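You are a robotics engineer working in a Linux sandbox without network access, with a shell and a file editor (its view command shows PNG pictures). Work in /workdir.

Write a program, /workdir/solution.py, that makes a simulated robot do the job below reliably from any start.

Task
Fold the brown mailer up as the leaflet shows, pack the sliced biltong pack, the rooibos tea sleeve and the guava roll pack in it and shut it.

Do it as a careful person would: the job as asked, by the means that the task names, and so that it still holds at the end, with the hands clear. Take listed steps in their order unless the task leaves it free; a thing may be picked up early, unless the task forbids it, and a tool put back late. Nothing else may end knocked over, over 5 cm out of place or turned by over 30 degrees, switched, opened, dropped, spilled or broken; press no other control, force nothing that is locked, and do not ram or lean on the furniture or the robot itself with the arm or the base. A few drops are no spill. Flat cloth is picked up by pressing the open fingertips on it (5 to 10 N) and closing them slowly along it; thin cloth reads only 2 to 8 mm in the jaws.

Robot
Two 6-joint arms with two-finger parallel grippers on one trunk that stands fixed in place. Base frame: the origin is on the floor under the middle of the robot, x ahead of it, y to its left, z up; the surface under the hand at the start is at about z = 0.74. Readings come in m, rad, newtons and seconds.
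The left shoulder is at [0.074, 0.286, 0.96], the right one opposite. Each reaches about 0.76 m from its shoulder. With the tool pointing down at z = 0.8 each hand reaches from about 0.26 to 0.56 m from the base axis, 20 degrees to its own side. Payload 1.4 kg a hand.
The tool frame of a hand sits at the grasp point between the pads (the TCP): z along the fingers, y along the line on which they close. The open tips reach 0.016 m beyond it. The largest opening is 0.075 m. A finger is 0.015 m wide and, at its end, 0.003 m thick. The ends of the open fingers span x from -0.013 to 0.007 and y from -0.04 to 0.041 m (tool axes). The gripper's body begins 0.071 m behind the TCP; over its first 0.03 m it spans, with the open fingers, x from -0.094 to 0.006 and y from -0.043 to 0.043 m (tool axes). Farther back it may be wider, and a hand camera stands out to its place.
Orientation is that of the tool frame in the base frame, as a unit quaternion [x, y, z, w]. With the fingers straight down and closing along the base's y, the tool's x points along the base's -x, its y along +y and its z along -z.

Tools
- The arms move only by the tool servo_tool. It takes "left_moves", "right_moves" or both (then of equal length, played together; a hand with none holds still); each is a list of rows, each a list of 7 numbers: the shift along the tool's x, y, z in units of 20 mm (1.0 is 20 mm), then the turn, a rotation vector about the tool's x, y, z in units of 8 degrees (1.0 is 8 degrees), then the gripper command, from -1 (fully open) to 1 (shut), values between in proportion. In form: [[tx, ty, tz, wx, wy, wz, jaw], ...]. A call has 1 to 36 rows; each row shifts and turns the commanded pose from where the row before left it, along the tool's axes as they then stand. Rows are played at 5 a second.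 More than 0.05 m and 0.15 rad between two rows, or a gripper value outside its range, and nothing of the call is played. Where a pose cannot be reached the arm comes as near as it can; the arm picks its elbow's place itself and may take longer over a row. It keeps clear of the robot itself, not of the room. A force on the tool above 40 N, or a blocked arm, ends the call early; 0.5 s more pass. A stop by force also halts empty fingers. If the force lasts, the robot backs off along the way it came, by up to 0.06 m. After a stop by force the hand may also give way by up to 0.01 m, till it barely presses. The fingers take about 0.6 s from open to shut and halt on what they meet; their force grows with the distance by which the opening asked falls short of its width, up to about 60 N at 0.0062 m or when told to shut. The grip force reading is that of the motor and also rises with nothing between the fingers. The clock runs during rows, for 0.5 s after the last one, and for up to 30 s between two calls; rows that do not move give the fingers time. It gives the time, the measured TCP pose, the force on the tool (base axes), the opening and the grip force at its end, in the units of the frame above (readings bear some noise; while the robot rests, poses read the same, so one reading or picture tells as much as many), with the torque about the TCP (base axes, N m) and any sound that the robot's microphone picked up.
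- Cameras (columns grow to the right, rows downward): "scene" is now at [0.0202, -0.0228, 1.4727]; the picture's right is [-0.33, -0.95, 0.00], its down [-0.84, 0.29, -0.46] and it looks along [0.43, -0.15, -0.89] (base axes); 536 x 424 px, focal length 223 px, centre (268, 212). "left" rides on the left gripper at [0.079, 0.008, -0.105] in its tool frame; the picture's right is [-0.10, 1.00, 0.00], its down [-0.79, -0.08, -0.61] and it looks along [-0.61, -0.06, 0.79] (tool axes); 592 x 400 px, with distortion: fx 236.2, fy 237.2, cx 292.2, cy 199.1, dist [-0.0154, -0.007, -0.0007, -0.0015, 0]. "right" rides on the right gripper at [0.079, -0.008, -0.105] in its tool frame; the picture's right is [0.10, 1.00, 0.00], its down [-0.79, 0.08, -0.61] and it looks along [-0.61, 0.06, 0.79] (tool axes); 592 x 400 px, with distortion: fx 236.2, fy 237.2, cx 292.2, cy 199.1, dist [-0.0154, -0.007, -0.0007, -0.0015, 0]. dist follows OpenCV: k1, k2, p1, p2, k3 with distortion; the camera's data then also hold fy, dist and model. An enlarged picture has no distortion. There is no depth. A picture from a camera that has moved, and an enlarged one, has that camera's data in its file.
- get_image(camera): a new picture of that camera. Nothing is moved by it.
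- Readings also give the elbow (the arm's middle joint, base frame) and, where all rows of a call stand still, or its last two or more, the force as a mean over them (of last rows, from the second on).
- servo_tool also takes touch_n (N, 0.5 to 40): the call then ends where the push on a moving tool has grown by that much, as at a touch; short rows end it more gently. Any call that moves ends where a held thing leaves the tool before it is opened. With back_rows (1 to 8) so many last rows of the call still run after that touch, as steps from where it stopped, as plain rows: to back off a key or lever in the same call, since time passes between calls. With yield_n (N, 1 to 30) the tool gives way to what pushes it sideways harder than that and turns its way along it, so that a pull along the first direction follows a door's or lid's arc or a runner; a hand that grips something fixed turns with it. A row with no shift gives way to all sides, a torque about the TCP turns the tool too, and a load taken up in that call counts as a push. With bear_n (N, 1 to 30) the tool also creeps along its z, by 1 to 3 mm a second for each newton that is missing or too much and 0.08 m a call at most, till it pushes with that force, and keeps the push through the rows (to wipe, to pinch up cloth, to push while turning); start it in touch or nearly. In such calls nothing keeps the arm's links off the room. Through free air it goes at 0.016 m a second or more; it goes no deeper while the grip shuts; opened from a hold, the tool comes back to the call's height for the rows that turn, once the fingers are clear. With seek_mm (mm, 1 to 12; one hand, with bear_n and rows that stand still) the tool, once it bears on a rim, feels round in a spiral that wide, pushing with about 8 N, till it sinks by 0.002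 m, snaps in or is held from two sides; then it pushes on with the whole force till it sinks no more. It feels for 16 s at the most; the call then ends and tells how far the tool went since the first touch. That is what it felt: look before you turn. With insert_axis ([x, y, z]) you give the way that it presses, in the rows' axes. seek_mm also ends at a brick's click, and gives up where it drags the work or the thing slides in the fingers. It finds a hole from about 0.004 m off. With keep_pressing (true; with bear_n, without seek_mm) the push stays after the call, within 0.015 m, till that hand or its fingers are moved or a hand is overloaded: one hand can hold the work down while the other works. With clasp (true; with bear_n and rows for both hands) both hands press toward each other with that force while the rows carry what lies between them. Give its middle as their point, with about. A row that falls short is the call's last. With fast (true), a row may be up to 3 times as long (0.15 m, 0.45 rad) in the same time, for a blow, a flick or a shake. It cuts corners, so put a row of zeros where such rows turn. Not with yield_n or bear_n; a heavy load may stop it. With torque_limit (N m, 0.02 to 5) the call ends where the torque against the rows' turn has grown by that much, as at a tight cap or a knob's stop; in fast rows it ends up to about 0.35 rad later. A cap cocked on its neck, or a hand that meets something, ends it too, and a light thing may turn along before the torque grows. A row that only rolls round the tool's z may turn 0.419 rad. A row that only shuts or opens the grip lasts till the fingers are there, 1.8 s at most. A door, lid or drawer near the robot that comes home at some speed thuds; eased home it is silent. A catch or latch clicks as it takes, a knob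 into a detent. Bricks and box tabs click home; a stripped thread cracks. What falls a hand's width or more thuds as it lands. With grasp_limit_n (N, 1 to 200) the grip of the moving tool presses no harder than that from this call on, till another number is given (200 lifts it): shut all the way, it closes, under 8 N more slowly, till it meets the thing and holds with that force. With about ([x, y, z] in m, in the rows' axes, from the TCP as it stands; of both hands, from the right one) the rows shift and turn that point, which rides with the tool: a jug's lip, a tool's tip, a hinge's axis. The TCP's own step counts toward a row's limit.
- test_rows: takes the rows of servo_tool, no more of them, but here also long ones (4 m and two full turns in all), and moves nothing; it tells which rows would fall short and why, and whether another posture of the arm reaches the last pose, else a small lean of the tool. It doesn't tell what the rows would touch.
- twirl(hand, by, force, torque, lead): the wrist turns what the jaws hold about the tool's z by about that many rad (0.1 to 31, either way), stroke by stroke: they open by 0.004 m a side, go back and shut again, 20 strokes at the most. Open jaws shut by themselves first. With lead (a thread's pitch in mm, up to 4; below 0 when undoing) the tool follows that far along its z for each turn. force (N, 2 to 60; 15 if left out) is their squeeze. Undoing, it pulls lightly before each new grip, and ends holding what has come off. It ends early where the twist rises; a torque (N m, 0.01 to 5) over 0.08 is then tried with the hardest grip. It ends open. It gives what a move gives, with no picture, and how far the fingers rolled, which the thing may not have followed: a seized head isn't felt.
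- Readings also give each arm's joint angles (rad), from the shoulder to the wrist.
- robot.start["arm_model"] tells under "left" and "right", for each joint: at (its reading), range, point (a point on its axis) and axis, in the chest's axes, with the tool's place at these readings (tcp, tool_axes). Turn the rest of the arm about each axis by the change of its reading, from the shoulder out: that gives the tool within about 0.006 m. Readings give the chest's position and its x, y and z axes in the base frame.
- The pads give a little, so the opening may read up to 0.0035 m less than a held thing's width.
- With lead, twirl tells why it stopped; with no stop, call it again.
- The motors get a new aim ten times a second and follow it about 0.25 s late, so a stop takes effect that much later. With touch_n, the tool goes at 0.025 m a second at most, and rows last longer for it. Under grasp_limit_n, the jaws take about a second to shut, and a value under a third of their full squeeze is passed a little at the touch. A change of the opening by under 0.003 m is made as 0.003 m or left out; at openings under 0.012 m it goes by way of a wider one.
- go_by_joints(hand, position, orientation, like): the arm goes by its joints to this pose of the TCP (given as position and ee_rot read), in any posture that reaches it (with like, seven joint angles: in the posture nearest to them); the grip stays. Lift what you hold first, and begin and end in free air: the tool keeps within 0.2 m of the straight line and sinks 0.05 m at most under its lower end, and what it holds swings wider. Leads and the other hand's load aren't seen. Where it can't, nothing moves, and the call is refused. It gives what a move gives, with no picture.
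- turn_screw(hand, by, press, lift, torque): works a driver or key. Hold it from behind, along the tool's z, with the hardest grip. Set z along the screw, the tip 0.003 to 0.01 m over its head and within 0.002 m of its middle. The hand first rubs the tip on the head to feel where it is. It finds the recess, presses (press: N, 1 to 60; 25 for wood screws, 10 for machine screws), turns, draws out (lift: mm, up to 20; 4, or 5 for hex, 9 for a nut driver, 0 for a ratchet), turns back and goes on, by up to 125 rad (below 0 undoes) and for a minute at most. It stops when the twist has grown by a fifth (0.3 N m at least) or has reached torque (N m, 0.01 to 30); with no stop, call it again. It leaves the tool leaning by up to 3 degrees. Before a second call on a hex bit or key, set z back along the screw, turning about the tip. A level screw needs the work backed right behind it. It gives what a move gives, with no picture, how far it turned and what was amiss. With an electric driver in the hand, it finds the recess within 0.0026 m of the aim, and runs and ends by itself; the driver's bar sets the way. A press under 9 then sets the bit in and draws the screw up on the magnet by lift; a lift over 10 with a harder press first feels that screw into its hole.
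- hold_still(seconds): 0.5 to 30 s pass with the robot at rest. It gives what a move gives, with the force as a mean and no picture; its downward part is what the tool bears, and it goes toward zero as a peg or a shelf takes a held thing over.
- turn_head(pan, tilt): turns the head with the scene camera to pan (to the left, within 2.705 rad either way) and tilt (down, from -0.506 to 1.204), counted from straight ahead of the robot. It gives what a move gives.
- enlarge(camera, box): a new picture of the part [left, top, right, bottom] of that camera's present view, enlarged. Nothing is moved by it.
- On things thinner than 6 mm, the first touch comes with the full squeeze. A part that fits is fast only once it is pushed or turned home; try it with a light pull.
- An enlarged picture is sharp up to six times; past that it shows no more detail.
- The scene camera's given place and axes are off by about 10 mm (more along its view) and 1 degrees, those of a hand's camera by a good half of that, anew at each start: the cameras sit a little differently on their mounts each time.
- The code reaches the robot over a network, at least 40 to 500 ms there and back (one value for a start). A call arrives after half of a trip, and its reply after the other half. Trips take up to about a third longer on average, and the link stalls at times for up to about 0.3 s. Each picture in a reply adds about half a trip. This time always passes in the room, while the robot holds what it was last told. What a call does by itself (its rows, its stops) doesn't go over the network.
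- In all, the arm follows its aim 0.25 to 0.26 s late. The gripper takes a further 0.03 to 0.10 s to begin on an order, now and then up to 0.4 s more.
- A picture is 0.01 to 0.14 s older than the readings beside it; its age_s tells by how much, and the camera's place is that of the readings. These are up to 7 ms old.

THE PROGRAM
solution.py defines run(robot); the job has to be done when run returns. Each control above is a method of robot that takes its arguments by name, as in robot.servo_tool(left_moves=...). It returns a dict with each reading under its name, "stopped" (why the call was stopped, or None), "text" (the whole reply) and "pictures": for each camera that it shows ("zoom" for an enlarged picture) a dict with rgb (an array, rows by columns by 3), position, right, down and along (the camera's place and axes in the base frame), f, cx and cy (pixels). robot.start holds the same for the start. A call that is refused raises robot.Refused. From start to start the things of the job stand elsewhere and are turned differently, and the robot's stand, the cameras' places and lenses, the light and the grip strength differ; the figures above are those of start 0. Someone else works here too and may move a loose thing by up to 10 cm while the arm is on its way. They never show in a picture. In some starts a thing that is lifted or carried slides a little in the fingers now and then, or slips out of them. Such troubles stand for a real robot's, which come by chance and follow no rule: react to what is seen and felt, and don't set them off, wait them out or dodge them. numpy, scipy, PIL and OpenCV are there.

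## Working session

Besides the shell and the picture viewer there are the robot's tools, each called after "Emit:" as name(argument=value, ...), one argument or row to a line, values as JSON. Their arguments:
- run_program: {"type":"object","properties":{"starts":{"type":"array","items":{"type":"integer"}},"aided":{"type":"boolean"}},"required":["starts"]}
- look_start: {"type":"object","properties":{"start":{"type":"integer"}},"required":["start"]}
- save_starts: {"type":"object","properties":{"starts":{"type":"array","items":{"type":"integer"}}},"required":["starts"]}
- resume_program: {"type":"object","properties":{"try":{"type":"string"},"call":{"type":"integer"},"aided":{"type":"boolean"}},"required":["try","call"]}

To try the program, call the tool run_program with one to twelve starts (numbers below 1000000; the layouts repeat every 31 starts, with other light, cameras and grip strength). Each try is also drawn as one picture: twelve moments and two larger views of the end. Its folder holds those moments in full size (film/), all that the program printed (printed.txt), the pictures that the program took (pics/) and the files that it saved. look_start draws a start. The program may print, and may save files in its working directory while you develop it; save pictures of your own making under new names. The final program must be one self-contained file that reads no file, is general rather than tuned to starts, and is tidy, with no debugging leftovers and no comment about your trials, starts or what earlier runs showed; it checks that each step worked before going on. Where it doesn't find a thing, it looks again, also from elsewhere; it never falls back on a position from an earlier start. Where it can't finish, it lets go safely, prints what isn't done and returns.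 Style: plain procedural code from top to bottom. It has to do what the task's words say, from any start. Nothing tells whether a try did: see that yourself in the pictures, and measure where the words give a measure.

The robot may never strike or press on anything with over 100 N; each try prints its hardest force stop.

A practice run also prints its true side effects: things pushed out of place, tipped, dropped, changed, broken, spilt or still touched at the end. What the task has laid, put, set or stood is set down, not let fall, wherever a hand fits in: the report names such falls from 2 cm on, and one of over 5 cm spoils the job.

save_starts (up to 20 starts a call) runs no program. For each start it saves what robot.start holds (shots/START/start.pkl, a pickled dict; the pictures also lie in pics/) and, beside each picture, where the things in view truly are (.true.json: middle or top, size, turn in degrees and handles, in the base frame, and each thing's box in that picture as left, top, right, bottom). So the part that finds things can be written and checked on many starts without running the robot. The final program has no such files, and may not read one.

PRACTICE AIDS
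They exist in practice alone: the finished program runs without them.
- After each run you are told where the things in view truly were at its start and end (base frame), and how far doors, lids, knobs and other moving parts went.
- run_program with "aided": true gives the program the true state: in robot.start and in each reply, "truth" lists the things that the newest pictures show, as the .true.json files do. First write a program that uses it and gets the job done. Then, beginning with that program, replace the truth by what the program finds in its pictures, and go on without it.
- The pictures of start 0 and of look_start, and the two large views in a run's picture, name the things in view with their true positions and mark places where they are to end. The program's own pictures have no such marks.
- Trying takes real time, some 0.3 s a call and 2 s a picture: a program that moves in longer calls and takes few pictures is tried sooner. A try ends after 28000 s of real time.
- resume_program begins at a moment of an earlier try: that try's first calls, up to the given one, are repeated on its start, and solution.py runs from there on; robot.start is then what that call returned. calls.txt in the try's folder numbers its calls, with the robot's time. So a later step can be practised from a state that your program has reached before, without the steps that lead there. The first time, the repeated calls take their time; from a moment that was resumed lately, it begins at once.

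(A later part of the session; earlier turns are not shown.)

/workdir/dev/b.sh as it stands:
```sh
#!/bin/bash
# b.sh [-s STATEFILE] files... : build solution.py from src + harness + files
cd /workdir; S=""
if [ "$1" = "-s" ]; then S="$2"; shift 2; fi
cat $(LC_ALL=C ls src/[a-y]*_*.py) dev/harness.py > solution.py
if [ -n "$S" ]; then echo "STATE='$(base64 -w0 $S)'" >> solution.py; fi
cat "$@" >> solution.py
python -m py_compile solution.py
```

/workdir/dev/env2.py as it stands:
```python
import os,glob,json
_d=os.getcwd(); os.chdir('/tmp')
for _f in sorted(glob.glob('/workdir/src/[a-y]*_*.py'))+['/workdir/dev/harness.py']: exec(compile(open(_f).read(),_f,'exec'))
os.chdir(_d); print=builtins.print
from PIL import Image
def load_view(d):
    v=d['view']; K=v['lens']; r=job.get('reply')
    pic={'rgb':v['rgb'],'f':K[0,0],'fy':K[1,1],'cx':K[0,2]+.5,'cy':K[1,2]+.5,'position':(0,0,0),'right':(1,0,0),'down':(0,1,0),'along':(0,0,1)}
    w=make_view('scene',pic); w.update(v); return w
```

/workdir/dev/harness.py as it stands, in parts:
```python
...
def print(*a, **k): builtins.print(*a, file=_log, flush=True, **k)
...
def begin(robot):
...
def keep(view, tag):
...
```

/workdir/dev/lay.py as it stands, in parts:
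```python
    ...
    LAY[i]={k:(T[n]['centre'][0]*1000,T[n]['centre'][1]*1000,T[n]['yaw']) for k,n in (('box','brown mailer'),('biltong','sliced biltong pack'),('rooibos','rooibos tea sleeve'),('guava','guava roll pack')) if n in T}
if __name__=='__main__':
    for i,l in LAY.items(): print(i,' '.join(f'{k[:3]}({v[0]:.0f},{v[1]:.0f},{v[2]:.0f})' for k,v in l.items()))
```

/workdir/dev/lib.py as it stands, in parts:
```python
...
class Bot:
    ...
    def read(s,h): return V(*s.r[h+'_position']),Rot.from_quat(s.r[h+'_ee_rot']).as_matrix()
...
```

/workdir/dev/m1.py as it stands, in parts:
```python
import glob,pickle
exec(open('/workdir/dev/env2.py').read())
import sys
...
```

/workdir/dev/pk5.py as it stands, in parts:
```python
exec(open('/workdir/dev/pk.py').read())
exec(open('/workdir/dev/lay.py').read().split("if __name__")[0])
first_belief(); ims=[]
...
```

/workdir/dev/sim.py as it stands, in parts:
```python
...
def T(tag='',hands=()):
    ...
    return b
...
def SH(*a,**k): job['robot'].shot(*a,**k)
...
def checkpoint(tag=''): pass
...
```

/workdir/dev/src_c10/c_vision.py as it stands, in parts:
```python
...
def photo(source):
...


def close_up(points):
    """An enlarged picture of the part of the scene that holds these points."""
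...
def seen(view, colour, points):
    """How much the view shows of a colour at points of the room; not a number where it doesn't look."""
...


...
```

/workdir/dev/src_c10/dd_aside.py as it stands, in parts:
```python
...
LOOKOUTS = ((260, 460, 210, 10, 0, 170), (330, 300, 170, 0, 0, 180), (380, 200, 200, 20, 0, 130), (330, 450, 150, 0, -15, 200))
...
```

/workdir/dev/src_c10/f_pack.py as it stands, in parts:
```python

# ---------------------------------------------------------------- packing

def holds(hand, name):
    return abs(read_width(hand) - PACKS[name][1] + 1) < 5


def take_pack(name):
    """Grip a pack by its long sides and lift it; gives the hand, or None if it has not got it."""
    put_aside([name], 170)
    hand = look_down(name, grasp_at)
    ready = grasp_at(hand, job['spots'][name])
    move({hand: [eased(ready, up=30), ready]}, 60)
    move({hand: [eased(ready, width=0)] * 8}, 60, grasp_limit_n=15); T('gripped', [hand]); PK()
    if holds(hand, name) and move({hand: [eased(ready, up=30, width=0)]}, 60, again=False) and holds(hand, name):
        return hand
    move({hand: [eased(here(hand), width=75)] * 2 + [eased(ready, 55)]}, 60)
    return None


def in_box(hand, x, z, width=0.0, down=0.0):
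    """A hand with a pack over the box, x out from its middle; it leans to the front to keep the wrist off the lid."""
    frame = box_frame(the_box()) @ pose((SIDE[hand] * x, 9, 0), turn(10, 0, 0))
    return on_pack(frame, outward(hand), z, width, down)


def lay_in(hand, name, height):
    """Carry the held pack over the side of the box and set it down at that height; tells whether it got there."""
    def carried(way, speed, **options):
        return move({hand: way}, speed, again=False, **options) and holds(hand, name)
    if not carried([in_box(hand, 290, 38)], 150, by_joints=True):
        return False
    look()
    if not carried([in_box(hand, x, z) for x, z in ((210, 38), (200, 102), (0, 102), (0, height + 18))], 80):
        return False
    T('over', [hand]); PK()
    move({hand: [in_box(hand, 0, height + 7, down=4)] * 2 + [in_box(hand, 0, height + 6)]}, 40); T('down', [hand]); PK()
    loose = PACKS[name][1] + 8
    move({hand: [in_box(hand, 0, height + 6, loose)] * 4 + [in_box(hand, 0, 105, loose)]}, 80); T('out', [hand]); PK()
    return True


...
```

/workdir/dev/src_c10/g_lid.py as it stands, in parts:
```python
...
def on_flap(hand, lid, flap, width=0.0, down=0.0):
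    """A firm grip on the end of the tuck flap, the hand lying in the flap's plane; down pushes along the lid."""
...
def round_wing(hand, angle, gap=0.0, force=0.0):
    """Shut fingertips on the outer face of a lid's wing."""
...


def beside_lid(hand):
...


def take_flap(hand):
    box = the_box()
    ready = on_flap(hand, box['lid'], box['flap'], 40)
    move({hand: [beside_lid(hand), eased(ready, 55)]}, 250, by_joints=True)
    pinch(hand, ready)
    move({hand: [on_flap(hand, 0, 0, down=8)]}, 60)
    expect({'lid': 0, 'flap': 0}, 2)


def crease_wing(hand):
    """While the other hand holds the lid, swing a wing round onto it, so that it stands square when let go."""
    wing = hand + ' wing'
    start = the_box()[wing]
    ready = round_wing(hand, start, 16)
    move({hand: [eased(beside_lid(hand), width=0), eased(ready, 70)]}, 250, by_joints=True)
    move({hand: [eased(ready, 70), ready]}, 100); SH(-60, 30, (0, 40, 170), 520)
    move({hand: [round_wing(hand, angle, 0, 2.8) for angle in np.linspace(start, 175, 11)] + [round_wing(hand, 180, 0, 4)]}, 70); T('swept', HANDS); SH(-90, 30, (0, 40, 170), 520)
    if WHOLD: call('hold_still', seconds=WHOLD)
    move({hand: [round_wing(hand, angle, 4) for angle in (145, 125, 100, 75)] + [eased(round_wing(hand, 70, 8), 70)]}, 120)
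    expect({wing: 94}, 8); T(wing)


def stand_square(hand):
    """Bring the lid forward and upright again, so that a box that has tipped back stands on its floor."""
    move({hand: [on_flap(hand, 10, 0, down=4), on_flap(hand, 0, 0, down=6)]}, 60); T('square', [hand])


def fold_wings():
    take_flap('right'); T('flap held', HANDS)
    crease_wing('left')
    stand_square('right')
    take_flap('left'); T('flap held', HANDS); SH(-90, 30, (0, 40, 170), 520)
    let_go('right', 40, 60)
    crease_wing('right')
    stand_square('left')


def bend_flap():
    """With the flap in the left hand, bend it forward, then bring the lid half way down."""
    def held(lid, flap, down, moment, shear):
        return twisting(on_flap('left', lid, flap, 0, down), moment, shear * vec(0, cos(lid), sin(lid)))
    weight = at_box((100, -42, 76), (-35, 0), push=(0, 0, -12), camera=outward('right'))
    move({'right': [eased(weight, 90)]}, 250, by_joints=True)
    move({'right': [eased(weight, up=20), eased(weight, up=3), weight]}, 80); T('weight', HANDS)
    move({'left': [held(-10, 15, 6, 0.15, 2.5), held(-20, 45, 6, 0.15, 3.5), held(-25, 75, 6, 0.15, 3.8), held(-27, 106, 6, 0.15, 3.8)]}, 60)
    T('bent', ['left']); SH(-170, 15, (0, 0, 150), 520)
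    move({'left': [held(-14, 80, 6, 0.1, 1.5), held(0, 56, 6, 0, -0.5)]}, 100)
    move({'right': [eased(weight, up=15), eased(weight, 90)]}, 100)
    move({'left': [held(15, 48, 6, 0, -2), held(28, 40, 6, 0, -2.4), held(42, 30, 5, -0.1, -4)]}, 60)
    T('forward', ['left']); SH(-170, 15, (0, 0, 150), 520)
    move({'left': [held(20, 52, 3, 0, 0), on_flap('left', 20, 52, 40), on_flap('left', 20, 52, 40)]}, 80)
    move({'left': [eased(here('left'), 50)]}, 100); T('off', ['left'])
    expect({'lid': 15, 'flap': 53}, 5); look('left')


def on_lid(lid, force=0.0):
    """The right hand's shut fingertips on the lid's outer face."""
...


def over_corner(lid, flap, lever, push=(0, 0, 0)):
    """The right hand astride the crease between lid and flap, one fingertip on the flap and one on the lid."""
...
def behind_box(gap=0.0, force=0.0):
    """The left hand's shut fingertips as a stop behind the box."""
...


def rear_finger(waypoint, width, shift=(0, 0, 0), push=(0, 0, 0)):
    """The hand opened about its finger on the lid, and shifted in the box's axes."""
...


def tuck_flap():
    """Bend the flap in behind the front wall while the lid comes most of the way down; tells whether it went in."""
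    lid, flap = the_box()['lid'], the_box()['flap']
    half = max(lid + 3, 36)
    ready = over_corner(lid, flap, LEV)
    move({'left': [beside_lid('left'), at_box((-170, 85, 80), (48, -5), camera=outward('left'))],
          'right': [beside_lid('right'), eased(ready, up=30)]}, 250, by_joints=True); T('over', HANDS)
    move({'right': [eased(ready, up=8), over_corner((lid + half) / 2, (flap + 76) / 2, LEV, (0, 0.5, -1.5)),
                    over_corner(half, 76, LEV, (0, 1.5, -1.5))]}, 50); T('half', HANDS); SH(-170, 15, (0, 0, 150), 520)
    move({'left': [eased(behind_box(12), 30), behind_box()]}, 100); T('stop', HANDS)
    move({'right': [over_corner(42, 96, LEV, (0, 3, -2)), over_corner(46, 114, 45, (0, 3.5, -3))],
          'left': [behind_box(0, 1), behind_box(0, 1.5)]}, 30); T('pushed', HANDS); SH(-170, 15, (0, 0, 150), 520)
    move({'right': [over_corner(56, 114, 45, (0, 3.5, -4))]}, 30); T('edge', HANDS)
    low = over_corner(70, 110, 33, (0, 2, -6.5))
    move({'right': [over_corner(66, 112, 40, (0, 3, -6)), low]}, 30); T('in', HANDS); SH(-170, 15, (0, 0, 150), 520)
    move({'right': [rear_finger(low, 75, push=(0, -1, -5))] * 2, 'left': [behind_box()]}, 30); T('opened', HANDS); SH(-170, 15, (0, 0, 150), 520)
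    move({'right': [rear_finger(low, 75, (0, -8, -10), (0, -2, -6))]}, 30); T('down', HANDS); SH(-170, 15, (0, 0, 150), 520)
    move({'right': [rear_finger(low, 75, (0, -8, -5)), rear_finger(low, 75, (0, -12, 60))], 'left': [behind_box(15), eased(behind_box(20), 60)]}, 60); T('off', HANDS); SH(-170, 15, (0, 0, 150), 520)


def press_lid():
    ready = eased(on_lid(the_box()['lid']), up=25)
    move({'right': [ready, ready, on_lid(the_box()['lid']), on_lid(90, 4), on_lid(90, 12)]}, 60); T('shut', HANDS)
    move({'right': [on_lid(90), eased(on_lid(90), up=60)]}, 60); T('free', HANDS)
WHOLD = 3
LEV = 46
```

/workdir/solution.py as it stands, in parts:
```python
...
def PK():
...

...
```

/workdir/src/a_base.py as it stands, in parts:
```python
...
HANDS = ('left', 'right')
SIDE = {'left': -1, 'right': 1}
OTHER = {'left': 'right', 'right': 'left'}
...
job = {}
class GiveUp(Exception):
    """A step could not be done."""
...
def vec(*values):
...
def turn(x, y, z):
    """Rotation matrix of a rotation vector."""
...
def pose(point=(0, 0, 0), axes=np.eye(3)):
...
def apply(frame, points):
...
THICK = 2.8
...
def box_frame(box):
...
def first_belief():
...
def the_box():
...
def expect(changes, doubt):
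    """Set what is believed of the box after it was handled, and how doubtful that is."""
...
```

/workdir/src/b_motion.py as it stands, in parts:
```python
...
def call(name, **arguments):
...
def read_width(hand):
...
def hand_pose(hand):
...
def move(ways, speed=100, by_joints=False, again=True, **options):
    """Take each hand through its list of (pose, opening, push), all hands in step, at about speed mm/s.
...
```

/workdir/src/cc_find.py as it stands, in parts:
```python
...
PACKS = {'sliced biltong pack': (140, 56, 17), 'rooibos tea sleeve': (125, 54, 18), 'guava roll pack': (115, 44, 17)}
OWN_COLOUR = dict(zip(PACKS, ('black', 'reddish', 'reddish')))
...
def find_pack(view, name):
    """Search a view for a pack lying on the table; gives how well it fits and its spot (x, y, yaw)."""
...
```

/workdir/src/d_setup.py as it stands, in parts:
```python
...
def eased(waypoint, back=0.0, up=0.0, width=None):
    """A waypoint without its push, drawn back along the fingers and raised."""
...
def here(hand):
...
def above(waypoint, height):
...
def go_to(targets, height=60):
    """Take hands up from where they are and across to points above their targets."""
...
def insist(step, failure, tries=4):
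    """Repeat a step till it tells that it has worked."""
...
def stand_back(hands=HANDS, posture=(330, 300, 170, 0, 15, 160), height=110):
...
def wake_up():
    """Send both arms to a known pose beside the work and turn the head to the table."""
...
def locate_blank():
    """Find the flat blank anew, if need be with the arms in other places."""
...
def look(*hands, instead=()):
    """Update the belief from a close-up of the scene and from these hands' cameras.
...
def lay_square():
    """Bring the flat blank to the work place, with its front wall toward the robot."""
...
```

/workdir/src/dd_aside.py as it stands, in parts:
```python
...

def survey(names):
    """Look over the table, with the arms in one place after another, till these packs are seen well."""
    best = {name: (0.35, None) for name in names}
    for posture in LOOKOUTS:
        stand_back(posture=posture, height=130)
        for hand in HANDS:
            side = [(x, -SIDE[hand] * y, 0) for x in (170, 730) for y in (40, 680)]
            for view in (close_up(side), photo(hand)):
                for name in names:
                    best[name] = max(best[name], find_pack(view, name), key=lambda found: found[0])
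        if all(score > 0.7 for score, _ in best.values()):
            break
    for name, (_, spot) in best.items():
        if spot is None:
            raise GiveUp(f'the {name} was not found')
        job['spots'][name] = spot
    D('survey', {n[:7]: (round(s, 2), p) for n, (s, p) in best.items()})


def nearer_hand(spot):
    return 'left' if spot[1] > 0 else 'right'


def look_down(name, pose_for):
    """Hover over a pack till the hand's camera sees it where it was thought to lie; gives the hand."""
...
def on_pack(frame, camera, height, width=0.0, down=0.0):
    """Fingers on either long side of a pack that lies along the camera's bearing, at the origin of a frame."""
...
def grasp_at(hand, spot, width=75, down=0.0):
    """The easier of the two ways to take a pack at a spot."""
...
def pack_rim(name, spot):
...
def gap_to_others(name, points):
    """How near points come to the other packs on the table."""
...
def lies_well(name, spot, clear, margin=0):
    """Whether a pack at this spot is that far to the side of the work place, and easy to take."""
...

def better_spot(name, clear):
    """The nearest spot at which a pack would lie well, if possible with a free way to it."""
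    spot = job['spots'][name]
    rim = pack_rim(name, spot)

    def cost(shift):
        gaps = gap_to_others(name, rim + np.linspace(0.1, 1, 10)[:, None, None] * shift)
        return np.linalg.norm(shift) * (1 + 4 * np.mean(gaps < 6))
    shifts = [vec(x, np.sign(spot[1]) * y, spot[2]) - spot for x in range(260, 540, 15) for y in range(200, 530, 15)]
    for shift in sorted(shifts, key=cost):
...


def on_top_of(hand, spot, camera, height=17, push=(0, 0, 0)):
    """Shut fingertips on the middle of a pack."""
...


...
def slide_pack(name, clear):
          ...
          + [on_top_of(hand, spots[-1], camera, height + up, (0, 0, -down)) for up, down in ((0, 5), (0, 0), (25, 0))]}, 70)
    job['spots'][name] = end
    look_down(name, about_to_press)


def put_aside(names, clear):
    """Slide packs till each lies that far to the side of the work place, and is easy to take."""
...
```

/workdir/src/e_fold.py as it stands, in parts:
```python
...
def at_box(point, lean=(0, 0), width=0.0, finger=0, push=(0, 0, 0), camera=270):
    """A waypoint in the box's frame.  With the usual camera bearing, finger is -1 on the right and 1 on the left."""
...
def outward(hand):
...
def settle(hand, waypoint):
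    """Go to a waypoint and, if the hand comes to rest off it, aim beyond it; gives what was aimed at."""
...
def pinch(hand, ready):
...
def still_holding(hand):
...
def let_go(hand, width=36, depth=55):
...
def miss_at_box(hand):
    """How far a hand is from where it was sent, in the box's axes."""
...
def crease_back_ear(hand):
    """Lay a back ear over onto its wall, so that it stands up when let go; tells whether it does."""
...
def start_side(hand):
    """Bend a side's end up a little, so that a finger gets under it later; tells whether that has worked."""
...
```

```bash
cd /workdir && python - <<'EOF'
import re
s=open('src/g_lid.py').read()
a=s.index('def take_flap'); b=s.index('def stand_square')
s=s[:a]+'''def take_flap(hand):
    """Grip the flap and hold the lid straight and upright by it."""
    def attempt():
        ready = on_flap(hand, the_box()['lid'], the_box()['flap'], 40)
        move({hand: [beside_lid(hand), eased(ready, 55)]}, 250, by_joints=True)
        if pinch(hand, ready):
            return True
        let_go(hand, 40, 60)
        look(hand)
    insist(attempt, f'the {hand} hand could not grip the flap')
    move({hand: [on_flap(hand, 0, 0, down=8)]}, 60)
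    expect({'lid': 0, 'flap': 0}, 2)


def crease_wing(hand):
    """While the other hand holds the lid, swing a wing round onto it; tells whether it stands square when let go."""
    wing = hand + ' wing'
    start = the_box()[wing]
    ready = round_wing(hand, start, 16)
    move({hand: [eased(beside_lid(hand), width=0), eased(ready, 70)]}, 250, by_joints=True)
    move({hand: [eased(ready, 70), ready]}, 100); SH(-60, 30, (0, 40, 170), 520)
    move({hand: [round_wing(hand, angle, 0, 2.8) for angle in np.linspace(start, 175, 11)] + [round_wing(hand, 180, 0, 4)]}, 70); T('swept', HANDS); SH(-90, 30, (0, 40, 170), 520)
    call('hold_still', seconds=3)
    move({hand: [round_wing(hand, angle, 4) for angle in (145, 125, 100, 75)] + [eased(round_wing(hand, 70, 8), 70)]}, 120)
    stand_square(OTHER[hand])
    expect({wing: 96}, 6); T(wing)
    look(hand, instead=[{wing: 0}, {wing: 45}])
    return the_box()[wing] > 70


'''+s[b:]
a=s.index('def fold_wings'); b=s.index('def bend_flap')
s=s[:a]+'''def fold_wings():
    """Crease both wings of the lid; the left hand is left holding the flap."""
    look()
    take_flap('right'); T('flap held', HANDS)
    insist(lambda: crease_wing('left'), 'the left wing could not be folded')
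    take_flap('left'); T('flap held', HANDS); SH(-90, 30, (0, 40, 170), 520)
    let_go('right', 40, 60)
    insist(lambda: crease_wing('right'), 'the right wing could not be folded')


'''+s[b:]
s=s.replace('''    move({hand: [on_flap(hand, 10, 0, down=4), on_flap(hand, 0, 0, down=6)]}, 60); T('square', [hand])
''','''    move({hand: [on_flap(hand, 10, 0, down=4), on_flap(hand, 0, 0, down=6)]}, 60); T('square', [hand])
    still_holding(hand)
''')
s=s.replace('''    move({'left': [eased(here('left'), 50)]}, 100); T('off', ['left'])
    expect({'lid': 15, 'flap': 53}, 5); look('left')
''','''    move({'left': [eased(here('left'), 80)]}, 100); T('off', ['left'])
    expect({'lid': 15, 'flap': 53}, 5)
    look(instead=[{'lid': 0, 'flap': 0}])
    if the_box()['flap'] < 25:
        raise GiveUp('the flap could not be folded')
''')
a=s.index('def tuck_flap')
s=s[:a]+'''def tuck_flap():
    """Bend the flap in behind the front wall while the lid comes most of the way down; tells whether it went in."""
    lid, flap = the_box()['lid'], the_box()['flap']
    half = max(lid + 3, 36)
    ready = over_corner(lid, flap, 46)
    move({'left': [beside_lid('left'), at_box((-170, 85, 80), (48, -5), camera=outward('left'))],
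          'right': [eased(beside_lid('right'), up=40), eased(ready, up=55)]}, 250, by_joints=True); T('over', HANDS)
    move({'right': [eased(ready, up=55), eased(ready, up=8), over_corner((lid + half) / 2, (flap + 76) / 2, 46, (0, 0.5, -1.5)),
                    over_corner(half, 76, 46, (0, 1.5, -1.5))]}, 50); T('half', HANDS); SH(-170, 15, (0, 0, 150), 520)
    move({'left': [eased(behind_box(12), 30), behind_box()]}, 100); T('stop', HANDS)
    move({'right': [over_corner(42, 96, 46, (0, 3, -2)), over_corner(46, 114, 45, (0, 3.5, -3))],
          'left': [behind_box(0, 1), behind_box(0, 1.5)]}, 30); T('pushed', HANDS); SH(-170, 15, (0, 0, 150), 520)
    move({'right': [over_corner(56, 114, 45, (0, 3.5, -4))]}, 30); T('edge', HANDS)
    low = over_corner(70, 110, 33, (0, 2, -6.5))
    move({'right': [over_corner(66, 112, 40, (0, 3, -6)), low]}, 30); T('in', HANDS); SH(-170, 15, (0, 0, 150), 520)
    move({'right': [rear_finger(low, 75, push=(0, -1, -5))] * 2, 'left': [behind_box()]}, 30); T('opened', HANDS); SH(-170, 15, (0, 0, 150), 520)
    move({'right': [rear_finger(low, 75, (0, -4, 5)), rear_finger(low, 75, (0, -10, 70))],
          'left': [behind_box(15), eased(behind_box(20), 60)]}, 60); T('off', HANDS); SH(-170, 15, (0, 0, 150), 520)
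    move({hand: [eased(beside_lid(hand), up=40)] for hand in HANDS}, 250, by_joints=True)
    expect({'lid': 72, 'flap': 102}, 6)
    look(*HANDS, instead=[{'lid': lid, 'flap': flap} for lid, flap in ((20, 55), (42, 60), (60, 55))]); T('looked')
    return the_box()['lid'] > 55 and the_box()['flap'] > 80


def press_lid():
    """Press the lid home; tells whether it stays down."""
    lid = the_box()['lid']
    move({'right': [eased(on_lid(lid), up=40)]}, 250, by_joints=True)
    move({'right': [eased(on_lid(lid), up=25), on_lid(lid), on_lid(90, 4), on_lid(90, 12)]}, 60); T('shut', HANDS)
    move({'right': [on_lid(90), eased(on_lid(90), up=60)]}, 60); T('free', HANDS)
    move({'right': [eased(beside_lid('right'), up=40)]}, 250, by_joints=True)
    call('hold_still', seconds=5)
    expect({'lid': 90, 'flap': 90}, 3)
    look(*HANDS, instead=[{'lid': 72, 'flap': 102}]); T('looked')
    return the_box()['lid'] > 84


def shut_lid():
    insist(tuck_flap, 'the flap could not be tucked in')
    insist(press_lid, 'the lid does not stay shut')
'''
open('src/g_lid.py','w').write(s)

open('src/f_pack.py','w').write('''

# ---------------------------------------------------------------- packing

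def holds(hand, name):
    return abs(read_width(hand) - PACKS[name][1] + 1) < 5


def take_pack(hand, name):
    """Grip a pack by its long sides and lift it; tells whether that has worked."""
    ready = grasp_at(hand, job['spots'][name])
    move({hand: [eased(ready, up=30), ready]}, 60)
    if (hand_pose(hand) - ready[0])[2, 3] > 9:
        return False
    job['held'] = hand, name
    move({hand: [eased(settle(hand, ready), width=0)] * 8}, 60, grasp_limit_n=15); T('gripped', [hand]); PK()
    return holds(hand, name) and carry(hand, name, [eased(ready, up=30, width=0)], 60)


def carry(hand, name, way, speed, **options):
    return move({hand: way}, speed, again=False, **options) and holds(hand, name)


def in_box(hand, x, z, width=0.0, down=0.0):
    """A hand with a pack over the box, x out from its middle; it leans to the front to keep the wrist off the lid."""
    frame = box_frame(the_box()) @ pose((SIDE[hand] * x, 9, 0), turn(10, 0, 0))
    return on_pack(frame, outward(hand), z, width, down)


def lay_in(hand, name, height):
    """Carry the held pack over the side of the box and set it down at that height; tells whether it got there."""
    if not carry(hand, name, [in_box(hand, 290, 38)], 150, by_joints=True):
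        return False
    look()
    if not carry(hand, name, [in_box(hand, x, z) for x, z in ((210, 38), (200, 102), (0, 102), (0, height + 18))], 80):
        return False
    T('over', [hand]); PK()
    move({hand: [in_box(hand, 0, height + 7, down=4)] * 2 + [in_box(hand, 0, height + 6)]}, 40); T('down', [hand]); PK()
    if miss_at_box(hand)[2] > 18:
        return False
    loose = PACKS[name][1] + 8
    move({hand: [in_box(hand, 0, height + 6, loose)] * 4 + [in_box(hand, 0, 105, loose)]}, 80); T('out', [hand]); PK()
    job['held'] = None
    return True


def put_back():
    """Set a pack that is still in a hand down where it was taken from."""
    if job['held'] and holds(*job['held']):
        hand, name = job['held']
        resting = grasp_at(hand, job['spots'][name], 0, 3)
        go_to({hand: resting}, 110)
        move({hand: [eased(resting, up=20), resting]}, 60)
        move({hand: [eased(resting, width=75)] * 3 + [eased(resting, 55, width=75)]}, 60)
    job['held'] = None


def lies_in_box(hand, name, height):
    """Whether the hand, from over the box, sees a pack on top of what was there."""
    move({hand: [above(here(hand), 110), in_box(hand, 0, 110, 62)]}, 100)
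    length, width, thickness = PACKS[name]
    top = apply(box_frame(the_box()), [(x * length, y * width + 5, height + thickness)
                                       for x in np.linspace(-0.4, 0.4, 17) for y in np.linspace(-0.4, 0.4, 9)])
    share = np.nanmean(seen(keep(photo(hand), 'in'), OWN_COLOUR[name], top))
    D('  in box', name[:7], round(share, 2))
    move({hand: [in_box(hand, 290, 120, 75)]}, 150)
    return share > 0.35


def pack_one(name, height):
    """Lay a pack in the box, on what reaches up to that height; tells whether it lies there."""
    put_aside([name], 170)
    hand = look_down(name, grasp_at)
    if not (take_pack(hand, name) and lay_in(hand, name, height)):
        put_back()
        move({hand: [eased(here(hand), width=75)] * 3 + [above(eased(here(hand), width=75), 60)]}, 60)
        if seen_on_table([name]):
            return False
    return lies_in_box(hand, name, height)


def pack():
    height = THICK
    for name in PACKS:
        insist(lambda: pack_one(name, height), f'the {name} could not be packed')
        del job['spots'][name]
        height += PACKS[name][2]
''')

s=open('src/dd_aside.py').read()
a=s.index('def survey'); b=s.index('def nearer_hand')
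s=s[:a]+'''def seen_on_table(names):
    """Look over the table, with the arms in one place after another; tells whether all these packs were found."""
    best = {name: (0.35, None) for name in names}
    for posture in LOOKOUTS:
        stand_back(posture=posture, height=130)
        for hand in HANDS:
            side = [(x, -SIDE[hand] * y, 0) for x in (170, 730) for y in (40, 680)]
            for view in (close_up(side), photo(hand)):
                for name in names:
                    best[name] = max(best[name], find_pack(view, name), key=lambda found: found[0])
        if all(score > 0.7 for score, _ in best.values()):
            break
    job['spots'].update({name: spot for name, (_, spot) in best.items() if spot is not None})
    D('survey', {n[:7]: (round(s, 2), p) for n, (s, p) in best.items()})
    return all(spot is not None for _, spot in best.values())


def survey(names):
    insist(lambda: seen_on_table(names), 'not found: ' + ' or '.join(names), 2)


'''+s[b:]
open('src/dd_aside.py','w').write(s)
EOF
cat > dev/full.py <<'EOF'
def s_start():
    wake_up(); job.update(spots={}, held=None)
    insist(calibrate, 'the hands could not be located in the pictures', 3); T('start')
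def s_aside():
    survey(list(PACKS)); put_aside(list(PACKS), 325); PK()
def s_square():
    stand_back(); locate_blank(); lay_square(); look(); T('square')
def s_ears():
    for hand in HANDS: insist(lambda: crease_back_ear(hand), f'the {hand} back ear could not be folded')
    for hand in HANDS[::-1]: insist(lambda: start_side(hand), f'the {hand} side could not be lifted')
def s_front():
    insist(start_front_wall, 'the front wall could not be lifted')
    insist(crease_front_wall, 'the front wall does not stay up')
def s_lid():
    fold_wings(); bend_flap()
STAGES = [s_start, s_aside, s_square, s_ears, s_front, fold_front_ears, raise_back_wall, fold_sides, pack, s_lid, shut_lid]
def run(robot):
    begin(robot); job.setdefault('held', None)
    try:
        for i in range(job.get('stage', 0), len(STAGES)):
            STAGES[i](); job['stage'] = i + 1; checkpoint(STAGES[i].__name__)
            if STAGES[i].__name__ == globals().get('UNTIL'): break
    except GiveUp as e: print('GIVE UP', e)
    T('end'); PK()
EOF
sed -n 150,220p dev/sim.py
```

```text
                if nn@dirv<0.02: continue
                p=P[f]; lo=np.maximum(np.floor(p[:,:2].min(0)).astype(int),0); hi=np.minimum(np.ceil(p[:,:2].max(0)).astype(int)+1,(W,H))
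                if (hi<=lo).any(): continue
                mk=np.zeros((hi[1]-lo[1],hi[0]-lo[0]),np.uint8); cv2.fillConvexPoly(mk,np.round((p[:,:2]-lo)*16).astype(np.int32),1,shift=4)
                yy,xx=np.mgrid[lo[1]:hi[1],lo[0]:hi[0]]; z=np.clip(p[0,2]-((xx-p[0,0])*(nn@R)-(yy-p[0,1])*(nn@U))/k/(nn@dirv),p[:,2].min(),p[:,2].max()); sl=np.s_[lo[1]:hi[1],lo[0]:hi[0]]; ok=(mk>0)&(z>zb[sl])
                zb[sl][ok]=z[ok]; im[sl][ok]=col*(0.62+0.38*nn@unit(dirv+0.7*U+0.5*R))
        im[(abs(cv2.Laplacian(np.maximum(zb,-0.5),cv2.CV_32F))>0.006)]//=2
        cv2.putText(im,f'{job.get("n","")} {tag} {d.time:.1f}',(3,12),0,0.4,(0,0,0)); s.shots.append(im)
    def save(s,cols=4):
        if not s.shots: return
        S=s.shots+[s.shots[0]*0]*(-len(s.shots)%cols); Image.fromarray(np.vstack([np.hstack(S[i:i+cols]) for i in range(0,len(S),cols)])).save('/workdir/pics/m.png')
_T=T
def T(tag='',hands=()):
    b=_T(tag,hands); o=job['robot'].touched()
    if o and not job.get('quiet'): print('        ',o)
    return b
def true_box(things=None): return dict(job['tbox'])
def SH(*a,**k): job['robot'].shot(*a,**k)
def zoom(*a,**k): pass
def checkpoint(tag=''): pass
def local(**k):
    s=Sim(**k); begin(s); job['mean'][[15,31]]=0; s.rep()
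    for h in HANDS: take_over(h); q=inverse(h,s.cmd[h])[0]; job[h].update(sent=s.cmd[h].copy(),q=q,aim=q)
    use_truth(); return s
def clear(W,card=False):
    """static check of a pair of waypoints: arm to arm, arm to plate/table, joint room"""
    s=job['robot']; m,d=s.m,s.d; keep=(d.qpos.copy(),d.ctrl.copy(),dict(s.cmd),dict(s.w)); out={}
    for h,(F,w,_) in W.items(): s.w[h]=w; s.put(h,F); q,r=inverse(h,F); out[h[0]]=round(min(r,q[2]-36))
    mujoco.mj_kinematics(m,d); G={h:[i for i,n in enumerate(s.names) if n.startswith(h+':') and 'pad' not in n and 'upper' not in n] for h in HANDS}
    def md(A,B): r=min((1000*mujoco.mj_geomDistance(m,d,a,b,0.1,None),s.names[a].split(':')[-1],s.names[b].split(':')[-1]) for a in A for b in B); return (round(r[0]),r[1][:4],r[2][:7])
    if len(W)>1: out['arms']=md(G['left'],G['right'])
    A=[g for h in W for g in G[h] if 'tip' not in s.names[g]]; out['plate']=md(A,[m.geom('plate').id]); out['table']=md(A,[m.geom('table').id])[:2]
    if card: out['card']=md(A,[i for i,n in enumerate(s.names) if n.split('#')[0] in PANELS])
    d.qpos[:],d.ctrl[:],s.cmd,s.w=keep; mujoco.mj_forward(m,d); return out
```

```bash
cd /workdir && cat dev/lay.py; cat > dev/a1.py <<'EOF'
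exec(open('/workdir/dev/env2.py').read())
exec(open('/workdir/dev/lay.py').read().split("if __name__")[0])
first_belief(); job['mean'][[15,31]]=0
import re as _re, subprocess
L={}
for l in subprocess.run(['python','/workdir/dev/lay.py'],capture_output=True,text=True).stdout.strip().split('\n'):
    g=[tuple(map(float,m.split(','))) for m in _re.findall(r'\(([^)]*)\)',l)]; L[int(l.split()[0])]=g
def fake(name,clear):
    start,end=job['spots'][name],better_spot(name,clear)
    rim=pack_rim(name,start); g=gap_to_others(name,rim+np.linspace(0.1,1,20)[:,None,None]*(end-start)).min()
    out.append(f'{name[:3]}({start[0]:.0f},{start[1]:.0f})->({end[0]:.0f},{end[1]:.0f})'+(f' GAP{g:.0f}' if g<6 else '')); job['spots'][name]=end
slide_pack=fake
for s,g in L.items():
    job['spots']={n:vec(*p) for n,p in zip(PACKS,g[1:])}; out=[]
    try: put_aside(list(PACKS),325)
    except GiveUp as e: out.append('FAIL '+str(e))
    print(s,' '.join(out))
EOF
time python dev/a1.py
```

```text
import json,glob,numpy as np
LAY={}
for i in range(31):
    T={}
    for f in glob.glob(f'/workdir/shots/{i}/**/*.true.json',recursive=True):
        for t in json.load(open(f))['things']: T[t['name']]=t
    LAY[i]={k:(T[n]['centre'][0]*1000,T[n]['centre'][1]*1000,T[n]['yaw']) for k,n in (('box','brown mailer'),('biltong','sliced biltong pack'),('rooibos','rooibos tea sleeve'),('guava','guava roll pack')) if n in T}
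if __name__=='__main__':
    for i,l in LAY.items(): print(i,' '.join(f'{k[:3]}({v[0]:.0f},{v[1]:.0f},{v[2]:.0f})' for k,v in l.items()))
0 gua(523,-303)->(530,-395) sli(455,271)->(455,440)
1 gua(344,-294)->(350,-380) roo(583,-203)->(530,-395)
2 sli(558,387)->(515,440) gua(405,-294)->(410,-380) roo(556,-289)->(395,-515) GAP0
3 gua(266,-334)->(335,-380) sli(289,293)->(335,425)
4 sli(544,344)->(530,425)
5 gua(251,-397)->(305,-395) sli(420,362)->(425,425) roo(412,-312)->(470,-395)
6 sli(399,354)->(395,440) gua(453,-332)->(455,-395) roo(636,-269)->(500,-515)
7 sli(499,287)->(500,395) roo(469,-277)->(470,-380)
8 gua(523,-275)->(350,-365) GAP0 sli(660,237)->(515,440)
9 sli(356,348)->(350,425)
10 roo(545,-336)->(530,-410) sli(479,329)->(485,410)
11 gua(243,-427)->(305,-425) sli(461,260)->(455,410)
12 sli(308,228)->(335,425)
13 gua(229,-426)->(290,-425)
14 roo(301,-386)->(350,-380) gua(317,-187)->(530,-395) GAP4
15 gua(575,-371)->(530,-395) sli(619,269)->(530,440)
16 roo(365,-279)->(365,-380) gua(215,-270)->(320,-515) GAP0
17 sli(400,258)->(395,440)
18 sli(460,325)->(455,425) roo(602,-276)->(530,-380)
19 sli(411,283)->(410,425)
20 gua(264,-362)->(350,-365) sli(489,254)->(485,440) roo(555,-252)->(530,-395)
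21 gua(477,-331)->(470,-395) roo(243,-285)->(365,-515)
22 FAIL there is no room for the guava roll pack
23 roo(356,-645)->(350,-515) gua(221,-440)->(260,-425) sli(539,203)->(515,440)
24 gua(281,-569)->(275,-515) sli(221,192)->(260,440)
25 gua(306,-581)->(305,-515) sli(485,152)->(485,410)
26 gua(232,-412)->(350,-410) sli(476,338)->(470,395) roo(521,-291)->(530,-395)
27 sli(523,322)->(530,425) gua(322,-225)->(275,-395)
28 sli(547,372)->(530,395) gua(405,-347)->(410,-395)
29 sli(619,365)->(515,440) roo(627,-298)->(530,-380)
30 gua(223,-427)->(335,-485) sli(425,257)->(425,440)
real	0m7.290s
user	0m7.401s
sys	0m0.092s
```

```bash
cd /workdir && python - <<'EOF'
s=open('src/dd_aside.py').read()
a=s.index('def better_spot'); b=s.index('def on_top_of')
s=s[:a]+'''def gaps_on_way(name, shift):
    """How near a pack comes to the others at ten points of a straight slide."""
    return gap_to_others(name, pack_rim(name, job['spots'][name]) + np.linspace(0.1, 1, 10)[:, None, None] * shift)


def better_spot(name, clear):
    """The nearest spot at which a pack would lie well, if possible with a free way to it and room to spare."""
    spot = job['spots'][name]
    shifts = [vec(x, np.sign(spot[1]) * y, spot[2]) - spot for x in range(260, 560, 10) for y in range(200, 530, 10)]
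    costs = [np.linalg.norm(shift) + 600 * np.mean(gaps_on_way(name, shift) < 6) for shift in shifts]
    for _, i, margin in sorted((cost + extra, i, margin) for i, cost in enumerate(costs)
                               for margin, extra in ((18, 0), (9, 150))):
        if lies_well(name, spot + shifts[i], clear, margin):
            return spot + shifts[i]
    raise GiveUp(f'there is no room for the {name}')


'''+s[b:]
s=s.replace('''    job['spots'][name] = end
    look_down(name, about_to_press)
''','''    brushed = gaps_on_way(name, end - start).min() < 8
    job['spots'][name] = end
    for other in [name] + [other for other in job['spots'] if brushed and other != name]:
        look_down(other, about_to_press)
''')
open('src/dd_aside.py','w').write(s)
EOF
time python dev/a1.py | egrep "^(2|5|6|8|14|16|21|22|26|30) |GAP|FAIL"
```

```text
2 sli(558,387)->(530,430) gua(405,-294)->(400,-380) roo(556,-289)->(530,-400)
5 gua(251,-397)->(310,-400) sli(420,362)->(420,420) roo(412,-312)->(470,-390)
6 sli(399,354)->(400,430) gua(453,-332)->(450,-390) roo(636,-269)->(510,-500)
8 gua(523,-275)->(350,-360) GAP1 sli(660,237)->(520,440)
14 roo(301,-386)->(350,-390) gua(317,-187)->(520,-390)
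16 roo(365,-279)->(360,-380) gua(215,-270)->(310,-510) GAP0
21 gua(477,-331)->(480,-390) roo(243,-285)->(360,-500)
22 gua(253,-362)->(350,-360) sli(252,271)->(340,420)
26 gua(232,-412)->(350,-410) sli(476,338)->(480,400) roo(521,-291)->(520,-390)
30 gua(223,-427)->(330,-480) sli(425,257)->(420,430)
real	0m29.487s
user	0m29.620s
sys	0m0.092s
```

```bash
cd /workdir && dev/b.sh dev/full.py
```

```text
(no output)
```

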